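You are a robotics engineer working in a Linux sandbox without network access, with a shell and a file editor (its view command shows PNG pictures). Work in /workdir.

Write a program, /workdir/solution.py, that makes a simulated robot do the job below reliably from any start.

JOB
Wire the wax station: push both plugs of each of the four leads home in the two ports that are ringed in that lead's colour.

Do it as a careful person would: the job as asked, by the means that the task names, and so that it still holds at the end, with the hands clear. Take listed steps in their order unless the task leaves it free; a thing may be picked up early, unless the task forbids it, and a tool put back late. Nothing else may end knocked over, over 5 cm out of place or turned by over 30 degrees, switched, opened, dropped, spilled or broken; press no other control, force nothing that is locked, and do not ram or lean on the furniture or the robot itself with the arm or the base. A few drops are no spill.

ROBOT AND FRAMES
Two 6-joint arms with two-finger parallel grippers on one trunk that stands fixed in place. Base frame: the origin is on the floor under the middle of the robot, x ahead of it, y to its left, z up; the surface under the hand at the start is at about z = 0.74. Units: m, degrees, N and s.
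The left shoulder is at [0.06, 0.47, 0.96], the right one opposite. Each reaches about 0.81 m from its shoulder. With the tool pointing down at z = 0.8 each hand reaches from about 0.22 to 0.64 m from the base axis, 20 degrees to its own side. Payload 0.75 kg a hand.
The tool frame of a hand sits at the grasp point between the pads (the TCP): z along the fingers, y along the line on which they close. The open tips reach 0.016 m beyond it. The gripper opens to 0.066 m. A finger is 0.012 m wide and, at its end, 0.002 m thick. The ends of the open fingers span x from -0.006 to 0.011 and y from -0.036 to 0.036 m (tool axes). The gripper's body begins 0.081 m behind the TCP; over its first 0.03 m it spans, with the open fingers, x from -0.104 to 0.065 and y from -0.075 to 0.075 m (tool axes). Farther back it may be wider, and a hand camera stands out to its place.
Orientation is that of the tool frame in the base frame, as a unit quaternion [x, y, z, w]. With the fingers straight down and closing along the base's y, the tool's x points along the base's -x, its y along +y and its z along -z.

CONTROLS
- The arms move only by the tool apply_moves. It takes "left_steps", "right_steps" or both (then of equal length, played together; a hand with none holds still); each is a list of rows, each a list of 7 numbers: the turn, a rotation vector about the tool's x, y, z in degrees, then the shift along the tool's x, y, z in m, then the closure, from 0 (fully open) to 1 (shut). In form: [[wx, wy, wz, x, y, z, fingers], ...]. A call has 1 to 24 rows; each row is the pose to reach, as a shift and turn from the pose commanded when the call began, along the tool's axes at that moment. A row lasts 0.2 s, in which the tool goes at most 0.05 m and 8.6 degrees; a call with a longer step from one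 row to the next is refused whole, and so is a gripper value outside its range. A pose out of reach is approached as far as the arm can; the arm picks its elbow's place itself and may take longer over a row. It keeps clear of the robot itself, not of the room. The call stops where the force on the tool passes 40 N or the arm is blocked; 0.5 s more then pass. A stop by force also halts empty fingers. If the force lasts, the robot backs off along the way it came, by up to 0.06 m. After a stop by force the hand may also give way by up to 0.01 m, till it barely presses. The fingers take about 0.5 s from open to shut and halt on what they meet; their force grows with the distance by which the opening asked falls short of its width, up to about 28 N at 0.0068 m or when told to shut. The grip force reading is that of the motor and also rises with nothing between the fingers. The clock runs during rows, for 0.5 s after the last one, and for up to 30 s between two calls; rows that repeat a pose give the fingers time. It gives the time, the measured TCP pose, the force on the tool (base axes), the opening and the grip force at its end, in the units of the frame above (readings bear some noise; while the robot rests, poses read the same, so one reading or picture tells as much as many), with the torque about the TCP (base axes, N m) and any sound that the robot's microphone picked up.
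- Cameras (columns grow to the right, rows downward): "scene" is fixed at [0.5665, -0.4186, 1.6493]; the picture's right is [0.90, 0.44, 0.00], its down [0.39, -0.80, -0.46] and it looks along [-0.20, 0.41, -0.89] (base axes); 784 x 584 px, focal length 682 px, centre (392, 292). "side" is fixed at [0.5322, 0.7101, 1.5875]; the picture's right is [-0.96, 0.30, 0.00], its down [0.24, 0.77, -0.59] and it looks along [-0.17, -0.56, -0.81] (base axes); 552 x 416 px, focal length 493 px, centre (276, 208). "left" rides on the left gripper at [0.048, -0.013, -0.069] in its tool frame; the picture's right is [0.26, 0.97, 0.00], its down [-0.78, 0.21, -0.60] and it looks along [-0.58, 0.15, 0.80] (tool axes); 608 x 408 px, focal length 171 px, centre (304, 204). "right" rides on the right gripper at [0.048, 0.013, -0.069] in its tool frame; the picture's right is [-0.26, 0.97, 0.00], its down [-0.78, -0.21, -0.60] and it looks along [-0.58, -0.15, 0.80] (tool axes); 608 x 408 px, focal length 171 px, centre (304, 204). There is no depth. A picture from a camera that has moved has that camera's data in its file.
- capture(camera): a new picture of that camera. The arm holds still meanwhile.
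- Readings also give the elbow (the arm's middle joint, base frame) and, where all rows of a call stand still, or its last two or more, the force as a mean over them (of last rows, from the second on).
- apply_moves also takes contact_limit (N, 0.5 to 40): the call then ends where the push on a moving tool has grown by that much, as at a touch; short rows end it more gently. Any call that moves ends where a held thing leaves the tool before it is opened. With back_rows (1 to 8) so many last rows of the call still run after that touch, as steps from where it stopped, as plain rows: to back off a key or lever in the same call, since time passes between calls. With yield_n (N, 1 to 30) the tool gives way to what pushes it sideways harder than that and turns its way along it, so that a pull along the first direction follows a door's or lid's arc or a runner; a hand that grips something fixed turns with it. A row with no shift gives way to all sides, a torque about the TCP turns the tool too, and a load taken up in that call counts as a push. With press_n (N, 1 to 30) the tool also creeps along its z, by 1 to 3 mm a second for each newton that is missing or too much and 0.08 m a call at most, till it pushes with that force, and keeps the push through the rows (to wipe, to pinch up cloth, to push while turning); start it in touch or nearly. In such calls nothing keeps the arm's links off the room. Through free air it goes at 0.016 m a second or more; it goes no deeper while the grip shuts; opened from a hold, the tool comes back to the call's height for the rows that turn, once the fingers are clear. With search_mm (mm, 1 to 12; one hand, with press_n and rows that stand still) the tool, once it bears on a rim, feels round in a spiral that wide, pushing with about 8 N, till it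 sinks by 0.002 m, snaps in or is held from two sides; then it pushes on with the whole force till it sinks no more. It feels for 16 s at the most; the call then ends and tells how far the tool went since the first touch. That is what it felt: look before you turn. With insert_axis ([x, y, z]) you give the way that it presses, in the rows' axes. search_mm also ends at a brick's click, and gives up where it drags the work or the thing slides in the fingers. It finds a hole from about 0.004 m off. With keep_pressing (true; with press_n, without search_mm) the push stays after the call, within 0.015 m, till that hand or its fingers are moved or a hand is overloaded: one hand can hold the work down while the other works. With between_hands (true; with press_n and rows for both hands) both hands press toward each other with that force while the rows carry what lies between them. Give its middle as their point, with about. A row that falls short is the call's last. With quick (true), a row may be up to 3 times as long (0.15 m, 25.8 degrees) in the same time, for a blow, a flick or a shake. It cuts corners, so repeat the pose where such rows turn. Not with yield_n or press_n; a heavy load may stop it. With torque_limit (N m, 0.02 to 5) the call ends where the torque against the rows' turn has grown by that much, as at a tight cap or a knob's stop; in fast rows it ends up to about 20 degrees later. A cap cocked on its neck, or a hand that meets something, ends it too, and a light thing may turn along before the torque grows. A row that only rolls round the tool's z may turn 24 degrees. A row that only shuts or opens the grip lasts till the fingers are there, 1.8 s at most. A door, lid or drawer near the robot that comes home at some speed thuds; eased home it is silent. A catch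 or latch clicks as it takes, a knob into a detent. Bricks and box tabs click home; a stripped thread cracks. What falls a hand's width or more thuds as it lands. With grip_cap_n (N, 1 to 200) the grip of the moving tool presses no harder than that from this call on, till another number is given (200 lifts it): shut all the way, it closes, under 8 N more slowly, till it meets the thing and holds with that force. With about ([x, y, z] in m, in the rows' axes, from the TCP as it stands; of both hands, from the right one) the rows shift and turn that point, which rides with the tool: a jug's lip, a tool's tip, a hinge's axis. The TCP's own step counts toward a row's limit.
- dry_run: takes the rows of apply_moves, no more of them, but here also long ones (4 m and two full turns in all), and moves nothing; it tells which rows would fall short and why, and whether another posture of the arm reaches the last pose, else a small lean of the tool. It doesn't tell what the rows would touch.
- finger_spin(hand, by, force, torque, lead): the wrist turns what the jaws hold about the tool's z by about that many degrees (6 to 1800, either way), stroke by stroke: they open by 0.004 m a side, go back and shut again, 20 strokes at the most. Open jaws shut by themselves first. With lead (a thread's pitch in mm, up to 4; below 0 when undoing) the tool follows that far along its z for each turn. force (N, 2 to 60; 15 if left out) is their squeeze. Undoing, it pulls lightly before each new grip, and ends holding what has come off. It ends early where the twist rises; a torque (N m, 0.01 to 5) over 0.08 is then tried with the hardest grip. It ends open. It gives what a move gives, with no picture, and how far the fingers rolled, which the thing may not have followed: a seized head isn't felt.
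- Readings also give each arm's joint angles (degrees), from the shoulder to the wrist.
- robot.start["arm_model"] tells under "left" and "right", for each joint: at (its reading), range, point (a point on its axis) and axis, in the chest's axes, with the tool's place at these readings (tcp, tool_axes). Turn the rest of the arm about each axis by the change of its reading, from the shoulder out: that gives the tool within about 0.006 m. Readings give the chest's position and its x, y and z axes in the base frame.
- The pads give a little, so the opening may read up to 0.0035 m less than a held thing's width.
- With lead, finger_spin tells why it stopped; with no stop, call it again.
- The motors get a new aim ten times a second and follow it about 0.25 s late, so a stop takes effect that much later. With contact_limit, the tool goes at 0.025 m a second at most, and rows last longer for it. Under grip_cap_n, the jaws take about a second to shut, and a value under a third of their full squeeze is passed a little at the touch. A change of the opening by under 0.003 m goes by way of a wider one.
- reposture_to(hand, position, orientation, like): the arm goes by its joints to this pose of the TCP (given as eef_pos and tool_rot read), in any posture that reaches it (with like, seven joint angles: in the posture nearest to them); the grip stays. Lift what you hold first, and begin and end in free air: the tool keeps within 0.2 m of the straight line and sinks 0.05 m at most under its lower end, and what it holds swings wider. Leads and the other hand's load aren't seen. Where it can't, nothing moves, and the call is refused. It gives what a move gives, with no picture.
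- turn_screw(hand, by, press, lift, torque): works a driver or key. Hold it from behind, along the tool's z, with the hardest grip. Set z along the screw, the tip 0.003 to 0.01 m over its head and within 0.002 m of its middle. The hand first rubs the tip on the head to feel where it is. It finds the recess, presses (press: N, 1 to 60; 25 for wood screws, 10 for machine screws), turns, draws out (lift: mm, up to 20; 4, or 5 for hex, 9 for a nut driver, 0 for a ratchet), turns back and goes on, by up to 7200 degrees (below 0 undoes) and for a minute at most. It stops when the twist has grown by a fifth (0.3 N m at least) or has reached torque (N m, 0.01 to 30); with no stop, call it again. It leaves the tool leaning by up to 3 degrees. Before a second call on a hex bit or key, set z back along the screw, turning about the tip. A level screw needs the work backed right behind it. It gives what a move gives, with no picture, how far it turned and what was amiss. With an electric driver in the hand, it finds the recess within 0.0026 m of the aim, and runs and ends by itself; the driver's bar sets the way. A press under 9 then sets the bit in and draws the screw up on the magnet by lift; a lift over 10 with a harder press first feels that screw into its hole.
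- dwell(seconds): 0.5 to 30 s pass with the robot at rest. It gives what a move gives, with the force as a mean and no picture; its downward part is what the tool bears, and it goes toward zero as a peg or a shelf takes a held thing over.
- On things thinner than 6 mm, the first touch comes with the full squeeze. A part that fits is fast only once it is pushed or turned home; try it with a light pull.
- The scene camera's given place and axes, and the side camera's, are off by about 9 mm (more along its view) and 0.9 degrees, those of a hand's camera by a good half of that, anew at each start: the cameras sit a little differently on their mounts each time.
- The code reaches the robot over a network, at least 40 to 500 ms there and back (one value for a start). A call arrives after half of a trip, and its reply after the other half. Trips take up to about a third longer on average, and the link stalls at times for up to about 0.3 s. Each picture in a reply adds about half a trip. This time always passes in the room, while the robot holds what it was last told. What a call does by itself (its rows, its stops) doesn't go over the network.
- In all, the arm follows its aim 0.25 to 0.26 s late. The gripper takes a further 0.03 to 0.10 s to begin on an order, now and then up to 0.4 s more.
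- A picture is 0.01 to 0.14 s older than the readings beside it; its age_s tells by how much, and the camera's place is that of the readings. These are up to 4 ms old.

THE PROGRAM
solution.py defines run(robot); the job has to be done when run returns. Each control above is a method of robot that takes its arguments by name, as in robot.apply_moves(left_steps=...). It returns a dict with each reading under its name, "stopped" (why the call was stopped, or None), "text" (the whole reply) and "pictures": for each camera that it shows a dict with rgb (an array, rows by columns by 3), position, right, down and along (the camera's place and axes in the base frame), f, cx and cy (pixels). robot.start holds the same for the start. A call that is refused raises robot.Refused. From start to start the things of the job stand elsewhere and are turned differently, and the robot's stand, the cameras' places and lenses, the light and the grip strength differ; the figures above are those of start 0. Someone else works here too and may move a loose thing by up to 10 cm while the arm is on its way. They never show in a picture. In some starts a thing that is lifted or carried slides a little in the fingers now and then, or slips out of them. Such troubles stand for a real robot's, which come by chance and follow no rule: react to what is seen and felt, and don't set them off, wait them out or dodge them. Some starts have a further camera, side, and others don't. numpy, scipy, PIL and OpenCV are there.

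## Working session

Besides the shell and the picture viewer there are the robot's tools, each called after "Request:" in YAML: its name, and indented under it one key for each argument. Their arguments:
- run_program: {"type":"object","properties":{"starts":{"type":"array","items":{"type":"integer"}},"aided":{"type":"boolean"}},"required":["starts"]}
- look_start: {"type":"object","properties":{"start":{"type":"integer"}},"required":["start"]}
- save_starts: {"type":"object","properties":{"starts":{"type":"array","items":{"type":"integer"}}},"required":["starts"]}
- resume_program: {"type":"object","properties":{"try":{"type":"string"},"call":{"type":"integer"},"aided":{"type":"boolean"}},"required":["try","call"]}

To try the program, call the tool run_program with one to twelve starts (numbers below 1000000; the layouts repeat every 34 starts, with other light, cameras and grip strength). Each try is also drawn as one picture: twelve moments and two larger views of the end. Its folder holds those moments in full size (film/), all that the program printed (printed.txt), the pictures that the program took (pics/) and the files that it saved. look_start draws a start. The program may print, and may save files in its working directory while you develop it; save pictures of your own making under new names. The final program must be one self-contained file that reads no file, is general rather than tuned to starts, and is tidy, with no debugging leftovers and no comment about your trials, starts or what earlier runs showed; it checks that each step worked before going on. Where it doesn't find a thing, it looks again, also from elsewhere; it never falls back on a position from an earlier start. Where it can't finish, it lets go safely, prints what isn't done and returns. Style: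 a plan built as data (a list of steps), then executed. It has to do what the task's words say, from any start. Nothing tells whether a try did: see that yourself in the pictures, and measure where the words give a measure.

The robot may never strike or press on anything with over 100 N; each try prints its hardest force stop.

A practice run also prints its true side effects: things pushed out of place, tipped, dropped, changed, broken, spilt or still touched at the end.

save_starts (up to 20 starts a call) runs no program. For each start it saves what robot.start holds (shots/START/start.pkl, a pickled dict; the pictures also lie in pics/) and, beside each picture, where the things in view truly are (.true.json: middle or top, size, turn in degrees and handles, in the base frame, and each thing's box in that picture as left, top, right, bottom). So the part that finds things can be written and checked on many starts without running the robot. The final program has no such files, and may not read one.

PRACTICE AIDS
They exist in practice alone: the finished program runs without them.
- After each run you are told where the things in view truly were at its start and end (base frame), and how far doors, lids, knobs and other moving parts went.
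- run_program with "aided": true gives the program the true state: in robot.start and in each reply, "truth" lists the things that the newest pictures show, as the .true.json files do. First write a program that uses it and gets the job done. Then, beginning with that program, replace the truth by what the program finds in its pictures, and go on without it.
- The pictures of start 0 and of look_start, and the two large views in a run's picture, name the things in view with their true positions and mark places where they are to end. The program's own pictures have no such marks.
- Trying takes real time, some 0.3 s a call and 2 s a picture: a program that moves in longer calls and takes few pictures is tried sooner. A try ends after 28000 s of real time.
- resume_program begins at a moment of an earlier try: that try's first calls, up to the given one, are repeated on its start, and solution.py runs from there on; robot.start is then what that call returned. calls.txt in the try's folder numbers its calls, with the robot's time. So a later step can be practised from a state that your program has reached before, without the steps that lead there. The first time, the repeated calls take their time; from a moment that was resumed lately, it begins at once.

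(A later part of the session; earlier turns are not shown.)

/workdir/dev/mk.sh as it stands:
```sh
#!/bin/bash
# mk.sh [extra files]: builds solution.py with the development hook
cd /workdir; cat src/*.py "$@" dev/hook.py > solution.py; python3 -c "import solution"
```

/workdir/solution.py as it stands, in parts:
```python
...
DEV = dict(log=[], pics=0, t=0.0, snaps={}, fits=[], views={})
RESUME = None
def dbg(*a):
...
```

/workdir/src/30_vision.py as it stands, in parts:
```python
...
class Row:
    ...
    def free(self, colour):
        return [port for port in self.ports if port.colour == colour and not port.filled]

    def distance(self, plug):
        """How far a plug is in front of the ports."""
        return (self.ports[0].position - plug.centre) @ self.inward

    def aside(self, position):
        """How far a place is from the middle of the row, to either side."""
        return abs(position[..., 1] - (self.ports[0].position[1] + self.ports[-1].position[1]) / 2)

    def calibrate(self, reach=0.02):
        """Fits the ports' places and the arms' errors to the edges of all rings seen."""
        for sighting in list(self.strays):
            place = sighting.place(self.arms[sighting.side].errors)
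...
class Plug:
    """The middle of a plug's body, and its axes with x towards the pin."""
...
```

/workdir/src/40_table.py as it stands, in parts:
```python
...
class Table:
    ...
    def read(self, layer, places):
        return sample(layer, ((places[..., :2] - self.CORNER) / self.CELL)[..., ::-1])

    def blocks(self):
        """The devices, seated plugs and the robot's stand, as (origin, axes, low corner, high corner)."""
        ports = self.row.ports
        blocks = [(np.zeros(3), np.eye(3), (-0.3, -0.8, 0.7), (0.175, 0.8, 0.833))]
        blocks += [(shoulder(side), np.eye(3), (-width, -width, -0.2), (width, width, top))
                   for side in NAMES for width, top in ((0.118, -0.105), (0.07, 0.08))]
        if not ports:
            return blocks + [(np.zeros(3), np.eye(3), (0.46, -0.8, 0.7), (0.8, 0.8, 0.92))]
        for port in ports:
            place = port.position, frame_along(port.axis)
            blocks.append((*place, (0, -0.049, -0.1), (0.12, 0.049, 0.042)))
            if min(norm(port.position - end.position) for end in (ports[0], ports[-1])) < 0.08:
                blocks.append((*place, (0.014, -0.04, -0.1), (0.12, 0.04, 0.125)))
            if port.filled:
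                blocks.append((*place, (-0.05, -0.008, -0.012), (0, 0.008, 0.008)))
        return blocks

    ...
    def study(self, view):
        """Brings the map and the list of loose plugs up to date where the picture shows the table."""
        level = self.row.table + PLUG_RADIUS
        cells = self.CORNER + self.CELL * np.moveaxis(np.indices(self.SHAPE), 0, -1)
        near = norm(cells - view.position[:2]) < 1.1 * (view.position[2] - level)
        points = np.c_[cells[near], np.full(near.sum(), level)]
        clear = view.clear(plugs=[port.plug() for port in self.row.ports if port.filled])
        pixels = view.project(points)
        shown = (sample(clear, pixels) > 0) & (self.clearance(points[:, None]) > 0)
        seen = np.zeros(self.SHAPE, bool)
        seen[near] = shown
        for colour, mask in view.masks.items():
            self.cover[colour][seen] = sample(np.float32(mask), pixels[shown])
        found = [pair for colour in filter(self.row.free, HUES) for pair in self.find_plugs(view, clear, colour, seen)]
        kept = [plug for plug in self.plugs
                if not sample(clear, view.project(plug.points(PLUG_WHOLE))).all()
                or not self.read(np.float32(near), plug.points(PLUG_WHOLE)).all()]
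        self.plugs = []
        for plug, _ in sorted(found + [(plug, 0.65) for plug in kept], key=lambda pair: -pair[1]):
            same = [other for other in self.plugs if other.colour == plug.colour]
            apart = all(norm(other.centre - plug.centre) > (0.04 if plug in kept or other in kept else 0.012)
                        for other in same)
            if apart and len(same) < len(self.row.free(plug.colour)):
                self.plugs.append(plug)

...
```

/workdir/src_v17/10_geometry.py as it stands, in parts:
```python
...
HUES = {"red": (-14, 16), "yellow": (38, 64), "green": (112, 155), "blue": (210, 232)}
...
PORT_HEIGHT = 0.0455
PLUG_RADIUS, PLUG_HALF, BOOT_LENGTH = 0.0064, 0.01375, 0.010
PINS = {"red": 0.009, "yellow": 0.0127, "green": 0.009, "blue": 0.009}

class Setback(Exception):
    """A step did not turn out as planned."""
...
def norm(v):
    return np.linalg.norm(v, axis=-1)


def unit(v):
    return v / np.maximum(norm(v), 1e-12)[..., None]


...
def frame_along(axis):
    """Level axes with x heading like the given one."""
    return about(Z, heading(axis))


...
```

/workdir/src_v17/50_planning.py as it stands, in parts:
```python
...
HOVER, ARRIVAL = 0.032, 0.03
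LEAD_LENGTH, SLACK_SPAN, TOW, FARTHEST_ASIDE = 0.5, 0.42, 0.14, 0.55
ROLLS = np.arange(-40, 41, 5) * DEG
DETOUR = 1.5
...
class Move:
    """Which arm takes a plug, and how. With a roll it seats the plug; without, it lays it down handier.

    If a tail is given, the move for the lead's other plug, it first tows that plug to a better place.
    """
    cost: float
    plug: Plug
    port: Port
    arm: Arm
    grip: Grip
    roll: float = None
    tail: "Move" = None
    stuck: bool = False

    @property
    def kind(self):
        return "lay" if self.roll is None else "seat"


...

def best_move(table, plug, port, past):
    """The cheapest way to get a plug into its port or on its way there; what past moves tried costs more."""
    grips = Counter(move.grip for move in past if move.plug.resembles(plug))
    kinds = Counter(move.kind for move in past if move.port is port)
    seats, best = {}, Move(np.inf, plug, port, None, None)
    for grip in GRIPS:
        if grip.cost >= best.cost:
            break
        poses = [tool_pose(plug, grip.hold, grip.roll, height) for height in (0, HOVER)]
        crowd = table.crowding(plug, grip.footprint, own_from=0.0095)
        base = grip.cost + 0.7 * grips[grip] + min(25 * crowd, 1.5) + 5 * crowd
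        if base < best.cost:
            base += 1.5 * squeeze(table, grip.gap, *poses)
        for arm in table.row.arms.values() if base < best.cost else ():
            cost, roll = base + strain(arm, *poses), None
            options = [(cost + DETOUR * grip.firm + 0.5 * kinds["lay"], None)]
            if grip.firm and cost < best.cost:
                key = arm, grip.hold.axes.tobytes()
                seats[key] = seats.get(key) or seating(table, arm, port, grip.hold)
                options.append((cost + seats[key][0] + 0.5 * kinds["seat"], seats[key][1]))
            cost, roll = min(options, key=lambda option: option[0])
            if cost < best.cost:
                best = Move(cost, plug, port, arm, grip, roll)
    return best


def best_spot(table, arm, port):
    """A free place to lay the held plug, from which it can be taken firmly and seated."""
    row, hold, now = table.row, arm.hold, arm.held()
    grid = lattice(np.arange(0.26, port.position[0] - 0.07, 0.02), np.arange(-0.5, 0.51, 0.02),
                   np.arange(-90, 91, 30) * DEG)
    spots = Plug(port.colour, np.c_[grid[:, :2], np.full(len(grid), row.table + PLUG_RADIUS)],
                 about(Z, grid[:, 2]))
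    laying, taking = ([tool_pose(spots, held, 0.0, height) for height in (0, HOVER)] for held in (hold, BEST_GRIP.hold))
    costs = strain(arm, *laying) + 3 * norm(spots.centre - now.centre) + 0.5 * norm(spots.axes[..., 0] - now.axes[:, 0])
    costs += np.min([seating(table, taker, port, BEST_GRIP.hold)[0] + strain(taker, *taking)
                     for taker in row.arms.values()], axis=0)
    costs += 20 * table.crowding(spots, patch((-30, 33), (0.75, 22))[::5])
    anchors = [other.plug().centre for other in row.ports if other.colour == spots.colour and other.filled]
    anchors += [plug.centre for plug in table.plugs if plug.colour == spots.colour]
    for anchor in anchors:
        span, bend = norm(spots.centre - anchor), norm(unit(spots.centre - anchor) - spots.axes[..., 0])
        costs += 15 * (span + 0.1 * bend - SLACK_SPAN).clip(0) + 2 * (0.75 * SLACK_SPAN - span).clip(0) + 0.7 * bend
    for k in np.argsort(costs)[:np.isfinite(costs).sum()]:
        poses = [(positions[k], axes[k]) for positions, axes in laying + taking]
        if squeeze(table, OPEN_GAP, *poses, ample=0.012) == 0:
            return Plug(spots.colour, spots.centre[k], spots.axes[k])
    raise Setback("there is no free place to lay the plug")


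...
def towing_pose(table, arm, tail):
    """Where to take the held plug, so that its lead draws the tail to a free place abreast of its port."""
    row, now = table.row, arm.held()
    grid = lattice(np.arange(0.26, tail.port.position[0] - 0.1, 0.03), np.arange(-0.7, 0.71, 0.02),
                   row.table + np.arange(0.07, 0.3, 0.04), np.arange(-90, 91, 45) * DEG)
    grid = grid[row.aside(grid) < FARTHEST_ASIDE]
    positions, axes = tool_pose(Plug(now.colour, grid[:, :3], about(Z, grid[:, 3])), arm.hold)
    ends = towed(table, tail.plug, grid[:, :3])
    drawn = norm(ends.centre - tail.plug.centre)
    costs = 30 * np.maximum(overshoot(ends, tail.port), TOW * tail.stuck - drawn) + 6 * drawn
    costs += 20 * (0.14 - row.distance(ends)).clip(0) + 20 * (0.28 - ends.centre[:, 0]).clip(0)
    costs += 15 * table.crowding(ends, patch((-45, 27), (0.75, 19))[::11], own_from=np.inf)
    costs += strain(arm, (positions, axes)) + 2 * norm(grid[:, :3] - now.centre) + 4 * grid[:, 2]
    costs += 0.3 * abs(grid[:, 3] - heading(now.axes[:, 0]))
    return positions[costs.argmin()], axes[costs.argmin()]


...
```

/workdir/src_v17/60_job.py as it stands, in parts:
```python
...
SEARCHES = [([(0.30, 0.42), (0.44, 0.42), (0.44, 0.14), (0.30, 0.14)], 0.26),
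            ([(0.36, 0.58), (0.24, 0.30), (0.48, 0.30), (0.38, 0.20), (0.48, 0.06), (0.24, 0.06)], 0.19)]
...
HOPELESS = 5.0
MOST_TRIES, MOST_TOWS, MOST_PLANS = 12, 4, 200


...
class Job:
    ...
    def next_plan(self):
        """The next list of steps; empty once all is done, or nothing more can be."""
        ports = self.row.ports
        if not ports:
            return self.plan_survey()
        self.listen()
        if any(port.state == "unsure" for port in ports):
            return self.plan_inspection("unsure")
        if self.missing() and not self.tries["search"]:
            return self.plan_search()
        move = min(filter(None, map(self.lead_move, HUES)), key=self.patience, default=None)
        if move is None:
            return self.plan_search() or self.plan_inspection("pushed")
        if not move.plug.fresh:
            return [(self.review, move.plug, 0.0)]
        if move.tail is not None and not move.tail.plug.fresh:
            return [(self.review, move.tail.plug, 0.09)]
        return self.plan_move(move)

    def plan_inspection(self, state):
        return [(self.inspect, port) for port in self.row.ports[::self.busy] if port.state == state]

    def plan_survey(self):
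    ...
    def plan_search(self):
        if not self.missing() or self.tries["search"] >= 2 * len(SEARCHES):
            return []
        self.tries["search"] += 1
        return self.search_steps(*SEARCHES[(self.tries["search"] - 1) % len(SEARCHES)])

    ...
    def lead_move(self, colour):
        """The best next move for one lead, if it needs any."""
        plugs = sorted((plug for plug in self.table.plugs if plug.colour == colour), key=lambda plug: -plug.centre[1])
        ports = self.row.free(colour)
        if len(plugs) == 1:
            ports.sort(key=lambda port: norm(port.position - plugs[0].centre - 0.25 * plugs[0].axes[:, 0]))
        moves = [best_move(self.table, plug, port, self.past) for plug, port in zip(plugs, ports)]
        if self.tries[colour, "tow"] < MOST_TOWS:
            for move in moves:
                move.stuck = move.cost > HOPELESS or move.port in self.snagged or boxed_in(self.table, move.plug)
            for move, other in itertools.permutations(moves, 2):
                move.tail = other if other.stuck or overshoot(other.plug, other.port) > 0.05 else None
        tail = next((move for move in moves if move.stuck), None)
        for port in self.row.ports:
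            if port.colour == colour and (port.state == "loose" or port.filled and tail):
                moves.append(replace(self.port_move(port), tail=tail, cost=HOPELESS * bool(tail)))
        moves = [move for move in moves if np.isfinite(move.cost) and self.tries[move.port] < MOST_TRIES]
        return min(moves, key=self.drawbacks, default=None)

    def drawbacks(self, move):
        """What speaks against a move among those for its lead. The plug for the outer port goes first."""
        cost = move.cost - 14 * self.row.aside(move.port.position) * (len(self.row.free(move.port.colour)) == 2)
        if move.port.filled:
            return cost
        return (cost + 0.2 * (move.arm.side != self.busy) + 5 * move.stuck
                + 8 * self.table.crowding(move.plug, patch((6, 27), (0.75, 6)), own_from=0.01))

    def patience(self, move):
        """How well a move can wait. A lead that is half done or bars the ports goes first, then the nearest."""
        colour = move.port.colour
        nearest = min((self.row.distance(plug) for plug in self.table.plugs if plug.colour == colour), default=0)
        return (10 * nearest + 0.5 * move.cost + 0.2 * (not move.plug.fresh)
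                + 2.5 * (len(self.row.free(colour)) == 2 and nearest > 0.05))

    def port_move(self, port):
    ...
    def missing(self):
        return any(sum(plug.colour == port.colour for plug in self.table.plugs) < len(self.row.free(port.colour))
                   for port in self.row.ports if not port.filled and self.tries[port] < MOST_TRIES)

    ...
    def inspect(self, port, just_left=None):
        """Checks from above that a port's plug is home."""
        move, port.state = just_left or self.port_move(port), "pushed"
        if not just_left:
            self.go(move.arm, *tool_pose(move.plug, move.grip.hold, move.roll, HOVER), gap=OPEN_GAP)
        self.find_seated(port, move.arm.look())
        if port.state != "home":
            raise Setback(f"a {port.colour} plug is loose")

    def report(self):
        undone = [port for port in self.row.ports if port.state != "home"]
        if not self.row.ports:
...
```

View /workdir/dev/a.png

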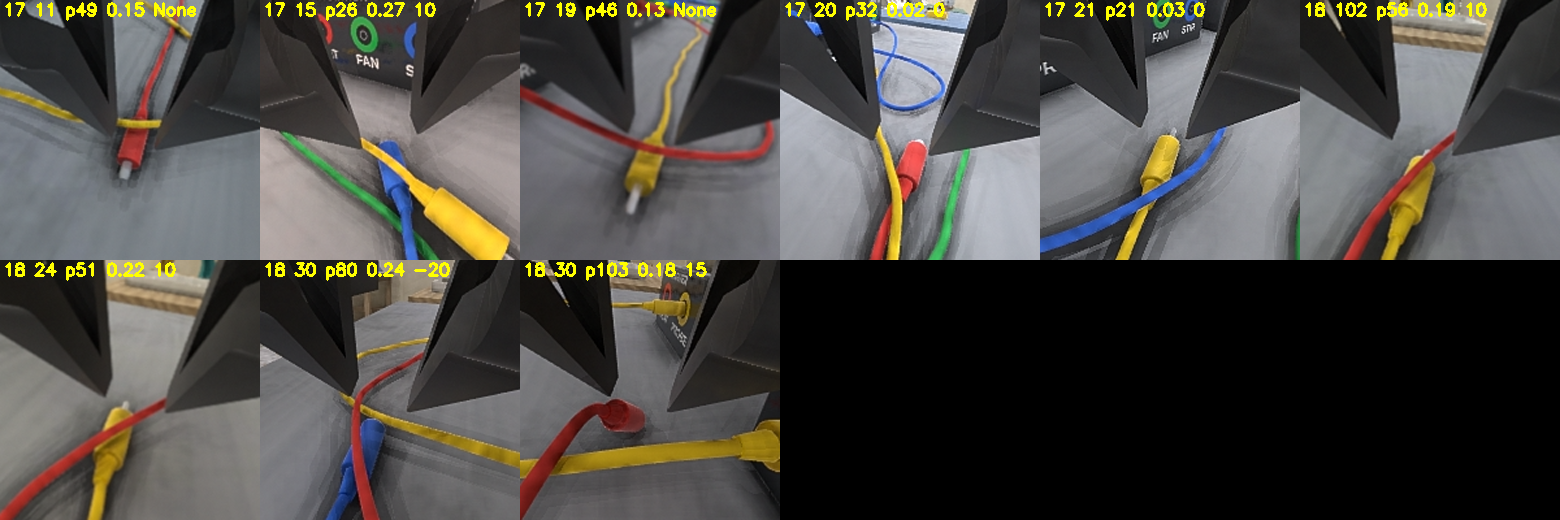

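```bash
cd /workdir; python3 - <<'E'
def sub(f,a,b):
    s=open(f).read(); assert s.count(a)==1,(f,a); open(f,'w').write(s.replace(a,b))
J='src/60_job.py'
sub(J,'''        if any(port.state == "unsure" for port in ports):
            return self.plan_inspection("unsure")
''','''        if any(port.state == "unsure" for port in ports):
            return self.inspections("unsure")
''')
sub(J,'''            return self.plan_search() or self.plan_inspection("pushed")
''','''            return self.plan_search() or self.plan_last_check()
''')
sub(J,'''    def plan_inspection(self, state):
        return [(self.inspect, port) for port in self.row.ports[::self.busy] if port.state == state]
''','''    def inspections(self, state):
        return [(self.inspect, port) for port in self.row.ports[::self.busy] if port.state == state]

    def plan_last_check(self):
        """The hand first goes well clear, since a lead that hangs on a finger may tug at a plug as it comes off."""
        steps = self.inspections("pushed")
        return steps and [(self.park, self.arms[self.busy])] + steps
''')
sub(J,'''        if not self.missing() or self.tries["search"] >= 2 * len(SEARCHES):
''','''        if not self.missing() or self.tries["search"] >= MOST_SEARCHES:
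''')
sub(J,'''MOST_TRIES, MOST_TOWS, MOST_PLANS = 12, 4, 200
''','''MOST_TRIES, MOST_TOWS, MOST_SEARCHES, MOST_PLANS = 12, 4, 4, 200
''')
sub(J,'''        plugs = sorted((plug for plug in self.table.plugs if plug.colour == colour), key=lambda plug: -plug.centre[1])
        ports = self.row.free(colour)
        if len(plugs) == 1:
            ports.sort(key=lambda port: norm(port.position - plugs[0].centre - 0.25 * plugs[0].axes[:, 0]))
        moves = [best_move(self.table, plug, port, self.past) for plug, port in zip(plugs, ports)]
''','''        loose, seated = self.table.loose(colour), self.row.seated(colour)
        plugs = list(loose)
        if len(loose + seated) == 1 and (loose or self.tries["search"] >= MOST_SEARCHES):
            plugs.append(self.table.hidden_end(*loose, *seated))
        plugs.sort(key=lambda plug: -plug.centre[1])
        moves = [best_move(self.table, plug, port, self.past) if plug in loose else Move(np.inf, plug, port)
                 for plug, port in zip(plugs, self.row.free(colour))]
''')
sub(J,'''        """How well a move can wait. A lead that is half done or bars the ports goes first, then the nearest."""
        colour = move.port.colour
        nearest = min((self.row.distance(plug) for plug in self.table.plugs if plug.colour == colour), default=0)
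        return (10 * nearest + 0.5 * move.cost + 0.2 * (not move.plug.fresh)
                + 2.5 * (len(self.row.free(colour)) == 2 and nearest > 0.05))
''','''        """How well a move can wait. A lead that is half done or bars the ports goes first."""
        colour = move.port.colour
        nearest = min(map(self.row.distance, self.table.loose(colour)), default=0)
        pressing = self.row.seated(colour) or nearest <= 0.05
        return (10 * nearest + 0.5 * move.cost + 0.2 * (not move.plug.fresh)
                + (0 if pressing else 2.5 + hindrance(self.table, colour)))
''')
sub(J,'''        return any(sum(plug.colour == port.colour for plug in self.table.plugs) < len(self.row.free(port.colour))
''','''        return any(len(self.table.loose(port.colour)) < len(self.row.free(port.colour))
''')
sub(J,'''        if port.state != "home":
            raise Setback(f"a {port.colour} plug is loose")
''','''        if port.state != "home":
            raise Setback(f"a {port.colour} plug is loose")
        if just_left:
            port.state = "pushed"
''')
V='src/30_vision.py'
sub(V,'''    def distance(self, plug):
''','''    def seated(self, colour):
        return [port.plug() for port in self.ports if port.colour == colour and port.filled]

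    def distance(self, plug):
''')
T='src/40_table.py'
sub(T,'''    def blocks(self):
''','''    def loose(self, colour):
        return [plug for plug in self.plugs if plug.colour == colour]

    def hidden_end(self, plug):
        """Where the other plug of a lead must lie if it is not to be seen: at the lead's farthest reach."""
        cells = self.CORNER + self.CELL * np.argwhere(self.cover[plug.colour] > 0.5)
        cells = np.r_[cells[cells[:, 0] < self.row.ports[0].position[0]], [plug.centre[:2]]]
        reach = norm(cells - plug.centre[:2])
        end = np.r_[cells[np.argmax(reach * (reach < LEAD_LENGTH + 0.02))], self.row.table + PLUG_RADIUS]
        return Plug(plug.colour, end, frame_along(end - plug.centre))

    def blocks(self):
''')
sub(T,'''            same = [other for other in self.plugs if other.colour == plug.colour]
''','''            same = self.loose(plug.colour)
''')
sub('src/10_geometry.py','''PLUG_RADIUS, PLUG_HALF, BOOT_LENGTH = 0.0064, 0.01375, 0.010
''','''PLUG_RADIUS, PLUG_HALF, BOOT_LENGTH, LEAD_LENGTH = 0.0064, 0.01375, 0.010, 0.5
''')
P='src/50_planning.py'
sub(P,'''LEAD_LENGTH, SLACK_SPAN, TOW, FARTHEST_ASIDE = 0.5, 0.42, 0.14, 0.55
''','''SLACK_SPAN, TOW, FARTHEST_ASIDE, LOOP_DEPTH = 0.42, 0.14, 0.55, 0.24
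''')
sub(P,'''    arm: Arm
    grip: Grip
    roll: float = None
''','''    arm: Arm = None
    grip: Grip = None
    roll: float = None
''')
sub(P,'''Move(np.inf, plug, port, None, None)''','''Move(np.inf, plug, port)''')
sub(P,'''def best_move(table, plug, port, past):
''','''def hindrance(table, colour):
    """How much this lead, once wired, would be in the way of the plugs by which the other leads are first taken."""
    row, cost = table.row, 0
    high, low = (port.position[1] for port in row.ports if port.colour == colour)
    for other in HUES:
        if other != colour and table.loose(other):
            port = max(row.free(other), key=lambda port: row.aside(port.position))
            plug = min(table.loose(other), key=lambda plug: abs(plug.centre[1] - port.position[1]))
            covered = low - 0.035 < plug.centre[1] < high + 0.035 and row.distance(plug) < LOOP_DEPTH
            cost += 4 * covered + 2 * (low < port.position[1] < high)
    return cost


def best_move(table, plug, port, past):
''')
sub(P,'''    anchors = [other.plug().centre for other in row.ports if other.colour == spots.colour and other.filled]
    anchors += [plug.centre for plug in table.plugs if plug.colour == spots.colour]
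    for anchor in anchors:
        span, bend = norm(spots.centre - anchor), norm(unit(spots.centre - anchor) - spots.axes[..., 0])
''','''    for other in row.seated(port.colour) + table.loose(port.colour):
        span, bend = norm(spots.centre - other.centre), norm(unit(spots.centre - other.centre) - spots.axes[..., 0])
''')
E
awk 'length>120{print FILENAME": "FNR": "length}' src/*.py; dev/mk.sh; sed -n '/def lead_move/,/def drawbacks/p' src/60_job.py; for r in "0 1 2 3 4 5 6 7 8" "9 10 11 12 13 14 15 16 17" "18 19 20 21 22 23 24 25" "26 27 28 29 30 31 32 33"; do python3 dev/mock.py $r > "/tmp/mock_${r%% *}.txt" & done; wait; cat /tmp/mock_{0,9,18,26}.txt | sed -E 's/tow(!?)\([^)]*\)/T\1/g' | cut -c1-220
```

```text
    def lead_move(self, colour):
        """The best next move for one lead, if it needs any."""
        loose, seated = self.table.loose(colour), self.row.seated(colour)
        plugs = list(loose)
        if len(loose + seated) == 1 and (loose or self.tries["search"] >= MOST_SEARCHES):
            plugs.append(self.table.hidden_end(*loose, *seated))
        plugs.sort(key=lambda plug: -plug.centre[1])
        moves = [best_move(self.table, plug, port, self.past) if plug in loose else Move(np.inf, plug, port)
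                 for plug, port in zip(plugs, self.row.free(colour))]
        if self.tries[colour, "tow"] < MOST_TOWS:
            for move in moves:
                move.stuck = move.cost > HOPELESS or move.port in self.snagged or boxed_in(self.table, move.plug)
            for move, other in itertools.permutations(moves, 2):
                move.tail = other if other.stuck or overshoot(other.plug, other.port) > 0.05 else None
        tail = next((move for move in moves if move.stuck), None)
        for port in self.row.ports:
            if port.colour == colour and (port.state == "loose" or port.filled and tail):
                moves.append(replace(self.port_move(port), tail=tail, cost=HOPELESS * bool(tail)))
        moves = [move for move in moves if np.isfinite(move.cost) and self.tries[move.port] < MOST_TRIES]
        return min(moves, key=self.drawbacks, default=None)

    def drawbacks(self, move):
Still running in the background as job /tmp/bash_jobs.1000/5471885acaa0 (pid 6840).
```

```bash
cd /workdir; nproc; uptime; cat /tmp/mock_{0,9,18,26}.txt | sed -E 's/tow(!?)\([^)]*\)/T\1/g' | cut -c1-220; ps aux --sort=-%cpu | head -8 | cut -c1-150
```

```text
2
 01:04:01 up  7:30,  0 users,  load average: 1.14, 2.58, 1.78
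0 home 8 left 0 fx 0.51 t 483 calls 162 cpu 34.2 clear 0.0085 arms 0.19 bR/0 T bR/15 gR/-10 T gR/25 yL/10 T yL/0 rL/15 T rL/0
1 home 8 left 0 fx 0.51 t 488 calls 164 cpu 41.6 clear 0.0085 arms 0.20 bR15/0 T! bR8/0 yL/5 T! yL-8/0 gR/-10 T gR/15 rL8/10 T rL-8/-5
2 home 8 left 0 fx 0.51 t 485 calls 163 cpu 34.3 clear 0.0085 arms 0.14 rL/15 T! rL-8/0 yL/15 T yL-8/0 bR-8/0 T bR/20 gR-15/-5 T gL/0
3 home 8 left 0 fx 0.56 t 520 calls 177 cpu 58.4 clear 0.0070 arms 0.27 rL/10 T! bR15/0 T rL/-20 yL*/ T! [0.38 0.48]90 bR/5 yL/5 yL-8/-5 gR/-15 T gR/20
4 home 8 left 0 fx 0.51 t 484 calls 162 cpu 30.4 clear 0.0085 arms 0.20 yL/10 T yL/0 rL/15 T rL-8/0 bR/0 T bR/5 gR-15/-10 T! gR/20
5 home 8 left 0 fx 0.51 t 503 calls 169 cpu 23.9 clear 0.0085 arms 0.23 rL8/-25 T bR15/0 T! rL-8/0 bL-8/0 yL-8/20 T yL/5 gR/0 T gL/0
6 home 8 left 0 fx 0.51 t 515 calls 176 cpu 23.6 clear 0.0085 arms 0.16 yR*12/ T! [ 0.28 -0.1 ]-90 yL/10 T yL/0 rL/15 T rL-8/0 bR/0 T bR8/10 gR/-10 T gR/25
7 home 8 left 0 fx 0.51 t 494 calls 165 cpu 28.3 clear 0.0085 arms 0.21 bR/0 T! yL/10 T! bR/10 yL-8/0 rL/15 T rL/0 gR/-10 T gR/25
8 home 8 left 0 fx 0.55 t 516 calls 175 cpu 53.3 clear 0.0076 arms 0.19 bR8/20 T! bL-15/0 yL*/ T! [0.42 0.5 ]90 yL/20 yL/10 rL/-20 T rL/5 gR/-10 T gL/0
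9 home 8 left 0 fx 0.51 t 490 calls 164 cpu 33.5 clear 0.0085 arms 0.10 yL/0 T yL/-5 bR15/0 T! bR8/0 rL/5 T rL/-20 gR/-15 T gR/0
10 home 8 left 0 fx 0.51 t 488 calls 164 cpu 51.2 clear 0.0085 arms 0.19 bR/0 T bR/15 gR/-5 T gR/25 yL/10 T yL/0 rL/15 T rL-8/0
11 home 8 left 0 fx 0.51 t 482 calls 162 cpu 38.1 clear 0.0085 arms 0.27 bR15/0 T! bR8/10 gR-8/-10 T gR/25 rL/15 T rL-8/0 yL/10 T yL-8/0
12 home 8 left 0 fx 0.51 t 487 calls 164 cpu 32.9 clear 0.0085 arms 0.22 yL/0 T! yL/10 bR/0 T bR8/10 rL/15 T rL-8/0 gR-15/-10 T gR/25
13 home 8 left 0 fx 0.51 t 493 calls 165 cpu 24.8 clear 0.0085 arms 0.16 gL/-20 T! yL-15/5 T! gR8/-15 yL-8/0 bR/-5 T bR8/0 rL/10 T rL/-10
14 home 8 left 0 fx 0.51 t 496 calls 167 cpu 15.7 clear 0.0085 arms 0.21 yL/15 T yL/0 bR/0 T bR/20 gR/-5 T gL/0 rL/15 T rL/0
15 home 8 left 0 fx 0.51 t 498 calls 167 cpu 36.1 clear 0.0085 arms 0.17 yL-15/10 T! bR8/0 T! yL/0 bR8/5 gR/-10 T gR/20 rL/15 T rL/0
16 home 8 left 0 fx 0.52 t 495 calls 167 cpu 27.1 clear 0.0085 arms 0.11 yL8/0 T! yL/15 bR/0 T! bR/20 gR-8/-5 T gL-8/0 rL8/15 T rL-8/0
17 home 8 left 0 fx 0.51 t 497 calls 167 cpu 34.2 clear 0.0085 arms 0.20 bR/0 T! yL/0 T! yL/10 bR/10 rL/15 T rL/0 gR-15/-10 T gR/25
18 home 8 left 0 fx 0.51 t 487 calls 163 cpu 31.7 clear 0.0085 arms 0.10 bR/0 T bR/5 yL/10 T yL-8/0 rL8/15 T rL-8/0 gR/-10 T gR/20
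19 home 8 left 0 fx 0.51 t 482 calls 162 cpu 30.6 clear 0.0085 arms 0.16 yL/10 T yL-8/0 rL/15 T rL-8/0 bR-8/0 T bR/5 gR/-10 gR/20
20 home 8 left 0 fx 0.51 t 493 calls 166 cpu 34.3 clear 0.0085 arms 0.19 bR15/0 T! bR/20 yL/15 T yL-8/0 rL/0 T! rL/15 gR-8/-5 T gL/0
21 home 8 left 0 fx 0.51 t 496 calls 167 cpu 34.3 clear 0.0085 arms 0.25 yL/15 T! yL-8/0 bR/0 T! bR/25 gR/-5 T gL/0 rL/-30 T rL/0
22 home 8 left 0 fx 0.52 t 496 calls 167 cpu 33.4 clear 0.0085 arms 0.24 rL/-25 T! gL15/0 T! rL/0 gR8/0 bR/5 T bR/30 yL/20 T yL/5
23 home 8 left 0 fx 0.53 t 497 calls 167 cpu 20.1 clear 0.0085 arms 0.27 rL/-20 T! yL15/10 T! rL/5 yL/20 bR/15 T bL/0 gR/0 T gL/0
24 home 8 left 0 fx 0.51 t 486 calls 163 cpu 19.2 clear 0.0085 arms 0.15 bR15/0 T! bR8/5 yL/10 T yL/0 rL/15 T rL-8/0 gR/-10 T gR/20
25 home 8 left 0 fx 0.51 t 488 calls 164 cpu 28.9 clear 0.0085 arms 0.20 yL/5 T rL/15 T yL-8/0 rL-8/0 bR/0 T bR/0 gR/-10 T gR/20
26 home 8 left 0 fx 0.51 t 482 calls 162 cpu 42.4 clear 0.0085 arms 0.20 bR15/0 T bR/0 gR-15/-15 T gR/15 rL/10 T rL-8/-5 yL/5 T yL-8/0
27 home 8 left 0 fx 0.51 t 490 calls 164 cpu 34.1 clear 0.0085 arms 0.11 yL/5 T yL-8/0 bR/0 T bR8/0 rL/10 T rL/0 gR-8/-10 T gR8/20
28 home 8 left 0 fx 0.51 t 482 calls 162 cpu 32.2 clear 0.0085 arms 0.14 yL-15/10 T! yL-8/0 rL/15 T rL-8/0 bR/0 T bR/10 gR/-10 T gR/20
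29 home 8 left 0 fx 0.52 t 482 calls 162 cpu 38.1 clear 0.0078 arms 0.20 yL-8/10 T! yL-8/0 rL/15 T rL-8/0 bR/0 T bR/10 gR-8/-10 T gR/25
30 home 8 left 0 fx 0.51 t 511 calls 175 cpu 33.6 clear 0.0062 arms 0.27 yL/10 T! yL-8/0 rL*-24/ T [0.38 0.48]90 bR/0 T bR/5 rL/15 rL-8/0 gR-8/-10 T gR/20
31 home 8 left 0 fx 0.51 t 490 calls 165 cpu 27.9 clear 0.0085 arms 0.19 bR/-5 T! yR/25 T! bR/0 yL-8/0 rL/5 T rL/-20 gR-8/-15 T gR/0
32 home 8 left 0 fx 0.52 t 554 calls 191 cpu 34.2 clear 0.0085 arms 0.19 bR*/ T! [ 0.38 -0.46]-90 yR*/ T! [ 0.28 -0.1 ]-90 yL/10 T yL/0 bR/0 bR8/5 rL/15 T rL-8/0 gR-8/-10 T gR/20
33 home 8 left 0 fx 0.51 t 485 calls 163 cpu 22.7 clear 0.0085 arms 0.17 yL/0 T yL/-20 bR/-10 T bR8/0 gR/-20 T gR8/0 rL/0 T rL/-30
USER       PID %CPU %MEM    VSZ   RSS TTY      STAT START   TIME COMMAND
agent     6911 50.0  0.1   7112  4204 ?        R    01:04   0:00 ps aux --sort=-%cpu
agent     6904 10.0  0.0   5884  2904 ?        S    01:04   0:00 bash /dev/fd/3
root      5324  0.6  0.0      0     0 ?        I    Dec21   0:44 [kdamond.0]
root         1  0.2  0.2  62880 11988 ?        S<Ll Dec21   1:09 /process_api --firecracker-init --addr 0.0.0.0:2024 --max-ws-buffer-size 32768 --bloc
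root      5838  0.0  0.0      0     0 ?        I    Dec21   0:01 [kworker/1:1-events]
root        41  0.0  0.0      0     0 ?        SN   Dec21   0:04 [khugepaged]
```

```bash
cd /workdir; python3 - <<'E'
def sub(f,a,b):
    s=open(f).read(); assert s.count(a)==1,(f,a); open(f,'w').write(s.replace(a,b))
J='src/60_job.py'; P='src/50_planning.py'; V='src/30_vision.py'
sub(V,'''    def aside(self, position):
        """How far a place is from the middle of the row, to either side."""
        return abs(position[..., 1] - (self.ports[0].position[1] + self.ports[-1].position[1]) / 2)
''','''    def aside(self, position):
        """How far a place is to the left of the middle of the row."""
        return position[..., 1] - (self.ports[0].position[1] + self.ports[-1].position[1]) / 2

    def outer(self, ports):
        return max(ports, key=lambda port: abs(self.aside(port.position)))
''')
sub(P,'''    grid = grid[row.aside(grid) < FARTHEST_ASIDE]
''','''    grid = grid[abs(row.aside(grid)) < FARTHEST_ASIDE]
''')
sub(P,'''        if other != colour and table.loose(other):
            port = max(row.free(other), key=lambda port: row.aside(port.position))
            plug = min(table.loose(other), key=lambda plug: abs(plug.centre[1] - port.position[1]))
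''','''        if other != colour and table.loose(other) and row.free(other):
            port = row.outer(row.free(other))
            plug = max(table.loose(other), key=lambda plug: plug.centre[1] * row.aside(port.position))
''')
sub(J,'''        cost = move.cost - 14 * self.row.aside(move.port.position) * (len(self.row.free(move.port.colour)) == 2)
        if move.port.filled:
            return cost
        return (cost + 0.2 * (move.arm.side != self.busy) + 5 * move.stuck
''','''        if move.port.filled:
            return move.cost
        inner = move.port is not self.row.outer(self.row.free(move.port.colour))
        return (move.cost + 3 * inner + 0.2 * (move.arm.side != self.busy) + 5 * move.stuck
''')
sub(J,'''        moves = [move for move in moves if np.isfinite(move.cost) and self.tries[move.port] < MOST_TRIES]
        return min(moves, key=self.drawbacks, default=None)
''','''        for move in moves:
            if move.tail and move.tail.port is self.row.outer([move.port, move.tail.port]):
                move.roll = None
        moves = [move for move in moves if np.isfinite(move.cost) and self.tries[move.port] < MOST_TRIES]
        return min(moves, key=self.drawbacks, default=None)
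''')
sub(J,'''        """The best next move for one lead, if it needs any."""
''','''        """The best next move for one lead, if it needs any.

        A plug that has towed towards the middle of the row is laid down: on its way back it would hook other leads.
        """
''')
E
awk 'length>120{print FILENAME": "FNR": "length}' src/*.py; dev/mk.sh; export OMP_NUM_THREADS=1 OPENBLAS_NUM_THREADS=1; for r in "2 3 5 8 13" "20 21 22 23 31"; do python3 dev/mock.py $r > "/tmp/mock_${r%% *}.txt" & done; wait; cat /tmp/mock_{2,20}.txt | sed -E 's/tow(!?)\([^)]*\)/T\1/g' | cut -c1-260
```

```text
2 home 8 left 0 fx 0.51 t 485 calls 163 cpu 30.7 clear 0.0085 arms 0.14 rL/15 T! rL-8/0 yL/15 T yL-8/0 bR-8/0 T bR/20 gR-15/-5 T gL/0
3 home 8 left 0 fx 0.56 t 520 calls 177 cpu 60.9 clear 0.0070 arms 0.27 rL/10 T! bR15/0 T rL/-20 yL*/ T! [0.38 0.48]90 bR/5 yL/5 yL-8/-5 gR/-15 T gR/20
5 home 8 left 0 fx 0.51 t 503 calls 169 cpu 32.3 clear 0.0085 arms 0.23 rL8/-25 T bR15/0 T! rL-8/0 bL-8/0 yL-8/20 T yL/5 gR/0 T gL/0
8 home 8 left 0 fx 0.55 t 516 calls 175 cpu 51.6 clear 0.0076 arms 0.19 bR8/20 T! bL-15/0 yL*/ T! [0.42 0.5 ]90 yL/20 yL/10 rL/-20 T rL/5 gR/-10 T gL/0
13 home 8 left 0 fx 0.51 t 522 calls 177 cpu 44.0 clear 0.0085 arms 0.16 gL*/ T! [0.38 0.28]90 yL-15/5 T! yL-8/0 rL/10 T rL/-10 gR8/-15 T gR/10 bR/-5 T bR8/0
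20 home 8 left 0 fx 0.51 t 526 calls 179 cpu 37.7 clear 0.0085 arms 0.19 bR15/0 T! bR/20 yL/15 T yL-8/0 rL*/ T! [ 0.34 -0.06]-90 rL/15 T rL/0 gR-8/-5 T gL/0
21 home 8 left 0 fx 0.51 t 496 calls 167 cpu 32.1 clear 0.0085 arms 0.25 yL/15 T! yL-8/0 bR/0 T! bR/25 gR/-5 T gL/0 rL/-30 T rL/0
22 home 8 left 0 fx 0.52 t 535 calls 182 cpu 40.5 clear 0.0085 arms 0.24 rL/-25 T! gL*15/ T! [0.38 0.26]90 rL/0 bR/5 T bR/30 gR8/0 T gL/0 yL/20 T yL/5
23 home 8 left 0 fx 0.53 t 531 calls 180 cpu 36.8 clear 0.0085 arms 0.27 rL/-20 T! yL*15/ T! [0.38 0.04]-90 rL/5 bR/15 T bL/0 yL/20 T yL/10 gR/0 T gL/0
31 home 8 left 0 fx 0.51 t 521 calls 178 cpu 50.7 clear 0.0085 arms 0.19 bR/-5 T! yR*/ T! [ 0.38 -0.32]-90 bR/0 yL-8/0 T yL/-5 rL/5 T rL/-20 gR-8/-15 T gR/0
```

```bash
cd /workdir; dev/mk.sh; sed -i 's/^RESUME = None/RESUME = ("018_start30", 169)/' solution.py; grep -n "^RESUME" solution.py; sed -n 168,172p runs/018_start30/calls.txt | cut -c1-120
```

```text
1534:RESUME = ("018_start30", 169)
168 432.2 s apply_moves
169 432.7 s capture
170 438.1 s apply_moves
171 442.4 s apply_moves
172 442.9 s capture
```

Request:
resume_program:
  try: "018_start30"
  call: 169

```text
start 30: the program ran to its end; ended at 968 s after 234 calls; force stops 0; side effects: none; picture: runs/019_start30/film.png
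truly, at the start (base frame, m): green lead middle [0.263, -0.1, 0.743]; green plug middle [0.278, 0.145, 0.746], turned 176.0 degrees; green plug middle [0.25, -0.345, 0.746], turned -3.0 degrees; red lead middle [0.432, 0.053, 0.743]; red plug middle [0.464, 0.294, 0.746], turned 170.0 degrees; red plug middle [0.462, -0.18, 0.746], turned 26.0 degrees; blue lead middle [0.371, -0.076, 0.742]; blue plug middle [0.342, 0.168, 0.746], turned -180.0 degrees; blue plug middle [0.402, -0.319, 0.746], turned 12.0 degrees; yellow lead middle [0.497, 0.246, 0.743]; yellow plug middle [0.498, 0.494, 0.746], turned 0.0 degrees; yellow plug middle [0.495, -0.002, 0.746], turned 179.0 degrees
truly, at the end (base frame, m): green lead middle [0.395, -0.144, 0.769]; green plug middle [0.495, 0.022, 0.786], turned 129.0 degrees; green plug middle [0.496, -0.3, 0.786], turned -67.0 degrees; red lead middle [0.384, 0.206, 0.766]; red plug middle [0.496, 0.35, 0.785], turned -92.0 degrees; red plug middle [0.495, 0.078, 0.785], turned -84.0 degrees; blue lead middle [0.374, -0.122, 0.76]; blue plug middle [0.496, -0.034, 0.785], turned -95.0 degrees; blue plug middle [0.496, -0.17, 0.785], turned -95.0 degrees; yellow lead middle [0.371, 0.22, 0.762]; yellow plug middle [0.498, 0.29, 0.785], turned 90.0 degrees; yellow plug middle [0.498, 0.134, 0.785], turned -90.0 degrees
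Blue plug, right hand: seat it.
Blue plug, right hand: lay it.
Blue plug, right hand: seat it.
Green plug, right hand: seat it.
Green plug, right hand: seat it.
Step 'inspect' failed: a yellow port is empty.
Yellow plug, left hand: seat it.
Step 'inspect' failed: a red port is empty.
Red plug, left hand: seat it.
Done: all eight plugs are home.
```

```bash
cd /workdir; python3 dev/br.py 019_start30 | cut -c1-250; grep -n "HEARD" runs/019_start30/dbg.txt | cut -c1-100
```

```text
[0 t0 p0] PLAN  g[272, 149, 746]87 g[249, -343, 746]-93 b[402, -316, 746]-80
[0 t0 p0] MOVE cost 0.00 b[402, -316, 746]-80 port y -0.164 hold [1.2 0. 12.8] tilt 30 roll 0 gap 0.024 seat 0 tail b[334, 188, 746]98! crowd 0.00
      right hand: seat it.
      p1 fit [-0.2 0.1 0.7] p0.2 y-0.2 s0.96 S down [0.7 0.1 2.7] gap 11.4
[9 t457 p1] towed to [375. -494. 858.] tail b[346, -23, 746]93
      p2 fit [-0.6 0.1 0.4] p1.4 y-0.3 s0.74 ring[-0.1 0.4] S 0:-17.5(-0.7,0.1) 0:-15.3(-0.3,0.2) 0:-13.3(-0.3,-0.3) 0:-8.7(-0.4,0.2) 4:-7.5(-0.5,0.6) 8:-6.4 12:-5.3 16:-4.0 SNAP 20:-0.1 20:0.5 ring[-0.3 0.4]
      p3 fit [0.6 -0.1 0.2] p-0.5 y0.3 s0.84
[27 t491 p3] PLAN  g[272, 149, 746]87? g[249, -343, 746]-93?
[35 t510 p7] PLAN  b[311, -7, 746]59 g[249, -343, 746]-93 g[272, 149, 746]87?
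[35 t510 p7] MOVE cost 2.36 b[311, -7, 746]59 port y -0.028 hold [1.2 0. 14.7] tilt 5 roll 0 gap 0.019 seat None tail None crowd 0.00
      right hand: lay it.
      p8 fit [-0.5 -0.5 0.1] p-0.5 y-0.5 s0.97 S down [0.7 1.7 1.1] gap 11.5 down [3.9 4.8 5.9] (review)
[48 t544 p9] PLAN  b[366, -10, 746]62 g[249, -343, 746]-93? g[272, 149, 746]87?
[48 t544 p9] MOVE cost 0.37 b[366, -10, 746]62 port y -0.028 hold [0.9 0. 12.2] tilt 22 roll 0 gap 0.024 seat 10 tail None crowd 0.00
      right hand: seat it.
      p10 fit [-0.3 -0.2 0.5] p-0.9 y0.2 s0.96 S down [0.5 2.9 2.1] gap 11.4
      p11 fit [1.6 0.1 1.1] p0.3 y0.8 s0.80 ring[0 0.1] S 0:-19.2(-0.1,-0.7) 0:-15.3(0.2,-1.9) 0:-11.9(-0.8,-0.4) 0:-9.1(-0.3,-0.1) 4:-9.1(-0.4,-0.0) 8:-7.8 12:-6.7 16:-5.0 20:-4.5 SNAP 24:-0.8 24:0.1 ring[-0.2 -0.3]
      p12 fit [1.2 -0. 0.2] p-1.5 y0.3 s0.78 (review) (review)
[78 t610 p14] PLAN  g[272, 150, 746]87 g[249, -342, 746]-93
[78 t610 p14] MOVE cost 0.30 g[249, -342, 746]-93 port y -0.294 hold [1.7 0. 13.8] tilt 30 roll -8 gap 0.024 seat -10 tail g[272, 150, 746]87 crowd 0.00
      right hand: seat it.
      p15 fit [0.8 0. 0.4] p-0.6 y-0.2 s0.97 S down [2. 1.4 3.5] gap 11.9
[86 t639 p15] towed to [320. -449. 820.] tail g[282, 33, 746]94?
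      p16 fit [-0.5 -0. 0.6] p1.5 y-0.1 s0.71 ring[-0.1 0.3] S 0:-18.0(0.8,0.5) 0:-15.1(-1.5,0.4) 0:-12.2(0.1,0.7) 0:-9.2(-0.8,0.8) 4:-8.3(-0.5,0.3) 8:-7.7 12:-6.2 16:-5.9 20:-3.8 24:-1.1 SNAP 28:1.1 28:1.2 ring[-0.2 0.4]
      p17 fit [0.9 -0.1 0.2] p-1.2 y0.3 s0.77 (review)
[108 t681 p18] PLAN  g[271, 43, 746]93
[108 t681 p18] MOVE cost 0.42 g[271, 43, 746]93 port y 0.028 hold [1.2 0. 12.8] tilt 30 roll 0 gap 0.024 seat 20 tail None crowd 0.00
      right hand: seat it.
      p19 fit [0.5 -0.2 0.1] p-1.0 y-0.1 s0.98 S down [0.8 1.4 3.1] gap 11.3
      p20 fit [-0.8 0. 0.8] p1.3 y0.1 s0.70 ring[-0.5 0.2] S 0:-17.9(-1.0,-0.7) 0:-15.4(-0.0,-0.3) 0:-12.0(-0.1,-0.4) 0:-10.7(0.2,0.1) 4:-8.1(-0.7,0.4) 8:-7.6 12:-7.2 16:-5.5 20:-4.4 BLK 24:-3.6 BLK SNAP 28:-0.1 BLK 28:-0.0 ring[-0.3 -0.]
      p21 fit [1.1 -0.1 0.2] p-1.6 y1.1 s0.80
[135 t740 p21] PLAN 
      ring[-0.1 0.3]
      p22 fit [1. -0.1 0.3] p-1.3 y0.3 s0.82 ring[-0.3 0.3]
      p23 fit [0.6 -0. 0.2] p-0.3 y0.2 s0.83 ring[-0.2 0.1]
      p24 fit [0.9 -0.1 0.2] p-1.0 y0.3 s0.82 ring[0 0.3]
      p25 fit [1.1 -0.4 0.3] p-1.4 y1.7 s0.80 ring[0.3 0.2]
      p26 fit [1. -0.5 0.2] p-1.4 y2.1 s0.83 ring[0.4 0.3]
      p27 fit [10.9 0.1 0.5] p2.5 y-1.6 s0.12
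[149 t777 p27] ** Step 'inspect' failed: a yellow port is empty.
[149 t777 p27] PLAN 
[155 t795 p30] PLAN  y[375, 64, 746]-66
[155 t795 p30] MOVE cost 1.00 y[375, 64, 746]-66 port y 0.140 hold [2.2 0. 14.6] tilt 30 roll -15 gap 0.024 seat 0 tail None crowd 0.00
      left hand: seat it.
      p31 fit [0.7 0.4 0.3] p-0.9 y-0.3 s0.98 S down [1.6 2.1 4.2] gap 11.7
      p32 fit [-1.3 0.2 1.1] p0.6 y-0.1 s0.86 ring[0 -0.] S 0:-22.4(1.1,-2.0) 0:-19.0(0.6,-0.1) 0:-15.6(0.2,0.1) 0:-12.7(-0.5,0.1) 4:-11.4(-0.1,0.5) 8:-10.1 12:-7.1 16:-4.1 20:-2.9 SNAP 24:-0.1 24:0.3 ring[0.1 0.4]
      p33 fit [0.9 0. 0.2] p-0.7 y0.0 s0.85
[179 t848 p33] PLAN 
      ring[-0.1 0.3]
      p34 fit [11.1 -0.4 0.4] p2.1 y-2.3 s0.11
[182 t856 p34] ** Step 'inspect' failed: a red port is empty.
[182 t856 p34] PLAN 
[188 t869 p37] PLAN  r[379, 121, 746]47
[188 t869 p37] MOVE cost 0.74 r[379, 121, 746]47 port y 0.356 hold [3.8 0. 11.3] tilt 30 roll 0 gap 0.024 seat 15 tail None crowd 0.00
      left hand: seat it.
      p38 fit [1.5 -0.1 0.7] p0.1 y-0.2 s0.97 S down [0.5 -1.5 2.5] gap 11.5
      p39 fit [-0.9 0. 0.8] p-0.6 y0.4 s0.67 ring[0.1 0.1] S 0:-17.7(-0.2,-0.1) 0:-14.9(0.4,0.1) 0:-12.3(0.5,0.7) 0:-9.5(-0.4,0.2) 4:-8.3(-0.3,0.7) 8:-7.6 12:-6.9 16:-5.6 20:-4.7 24:-2.7 SNAP 28:-0.2 28:-0.1 ring[0 0.3]
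      p40 fit [1.2 0.3 0.2] p-1.5 y0.1 s0.83
[213 t917 p40] PLAN 
      ring[0 0.4]
      p41 fit [1.1 0.3 0.2] p-1.6 y0.3 s0.83 ring[0.2 0.2]
      p42 fit [0.7 0.1 0.1] p-0.4 y-0.2 s0.84 ring[0.2 0.3]
      p43 fit [0.9 0. 0.2] p-0.5 y0.1 s0.84 ring[0.3 0.3]
      p44 fit [0.8 -0.5 0.2] p-1.2 y1.7 s0.83 ring[0 0.2]
      p45 fit [1.2 -0.3 0.2] p-1.8 y1.6 s0.81 ring[0 0.2]
      p46 fit [0.9 -0.2 0.2] p-0.8 y0.2 s0.84 ring[-0.2 0.4]
      p47 fit [0.5 -0.1 0.2] p-0.3 y0.1 s0.83 ring[0 0.3]
      p48 fit [1. -0.1 0.3] p-1.4 y-0.0 s0.83
[231 t959 p48] PLAN 
[234 t968 p48] ** Done: all eight plugs are home.
[234 t968 p48] END real 792 cpu 65
     
22:[22 t=484 p=2] HEARD snap
65:[69 t=591 p=11] HEARD snap
97:[101 t=669 p=16] HEARD snap
128:[130 t=732 p=20] HEARD snap
179:[174 t=840 p=32] HEARD snap
215:[208 t=910 p=39] HEARD snap
```

View /workdir/runs/019_start30/film.png

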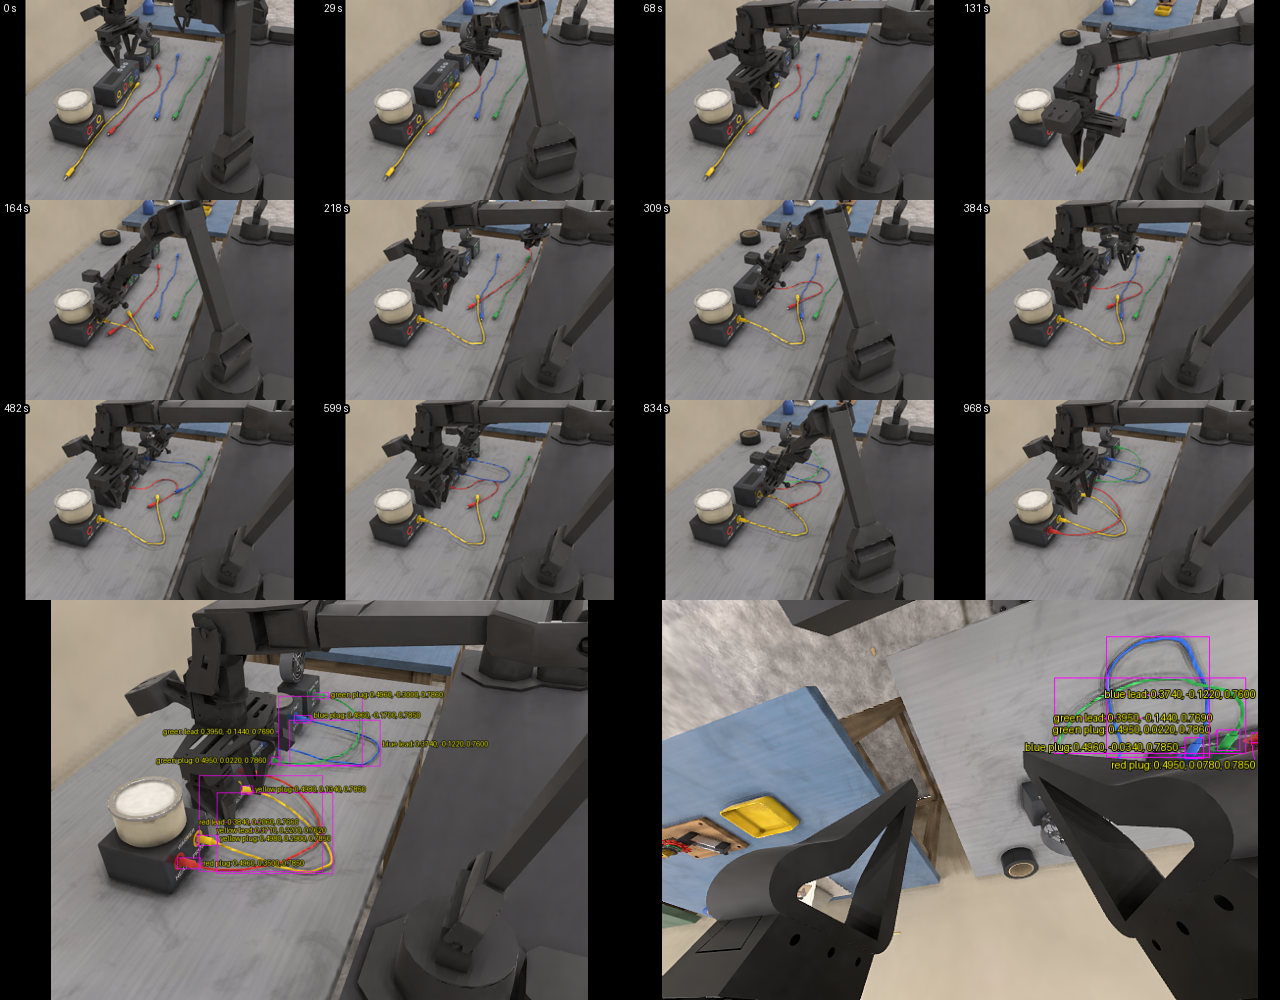

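```bash
cd /workdir; dev/mk.sh; grep -n "^RESUME" solution.py; cp -r src src_v20
```

```text
1534:RESUME = None
```

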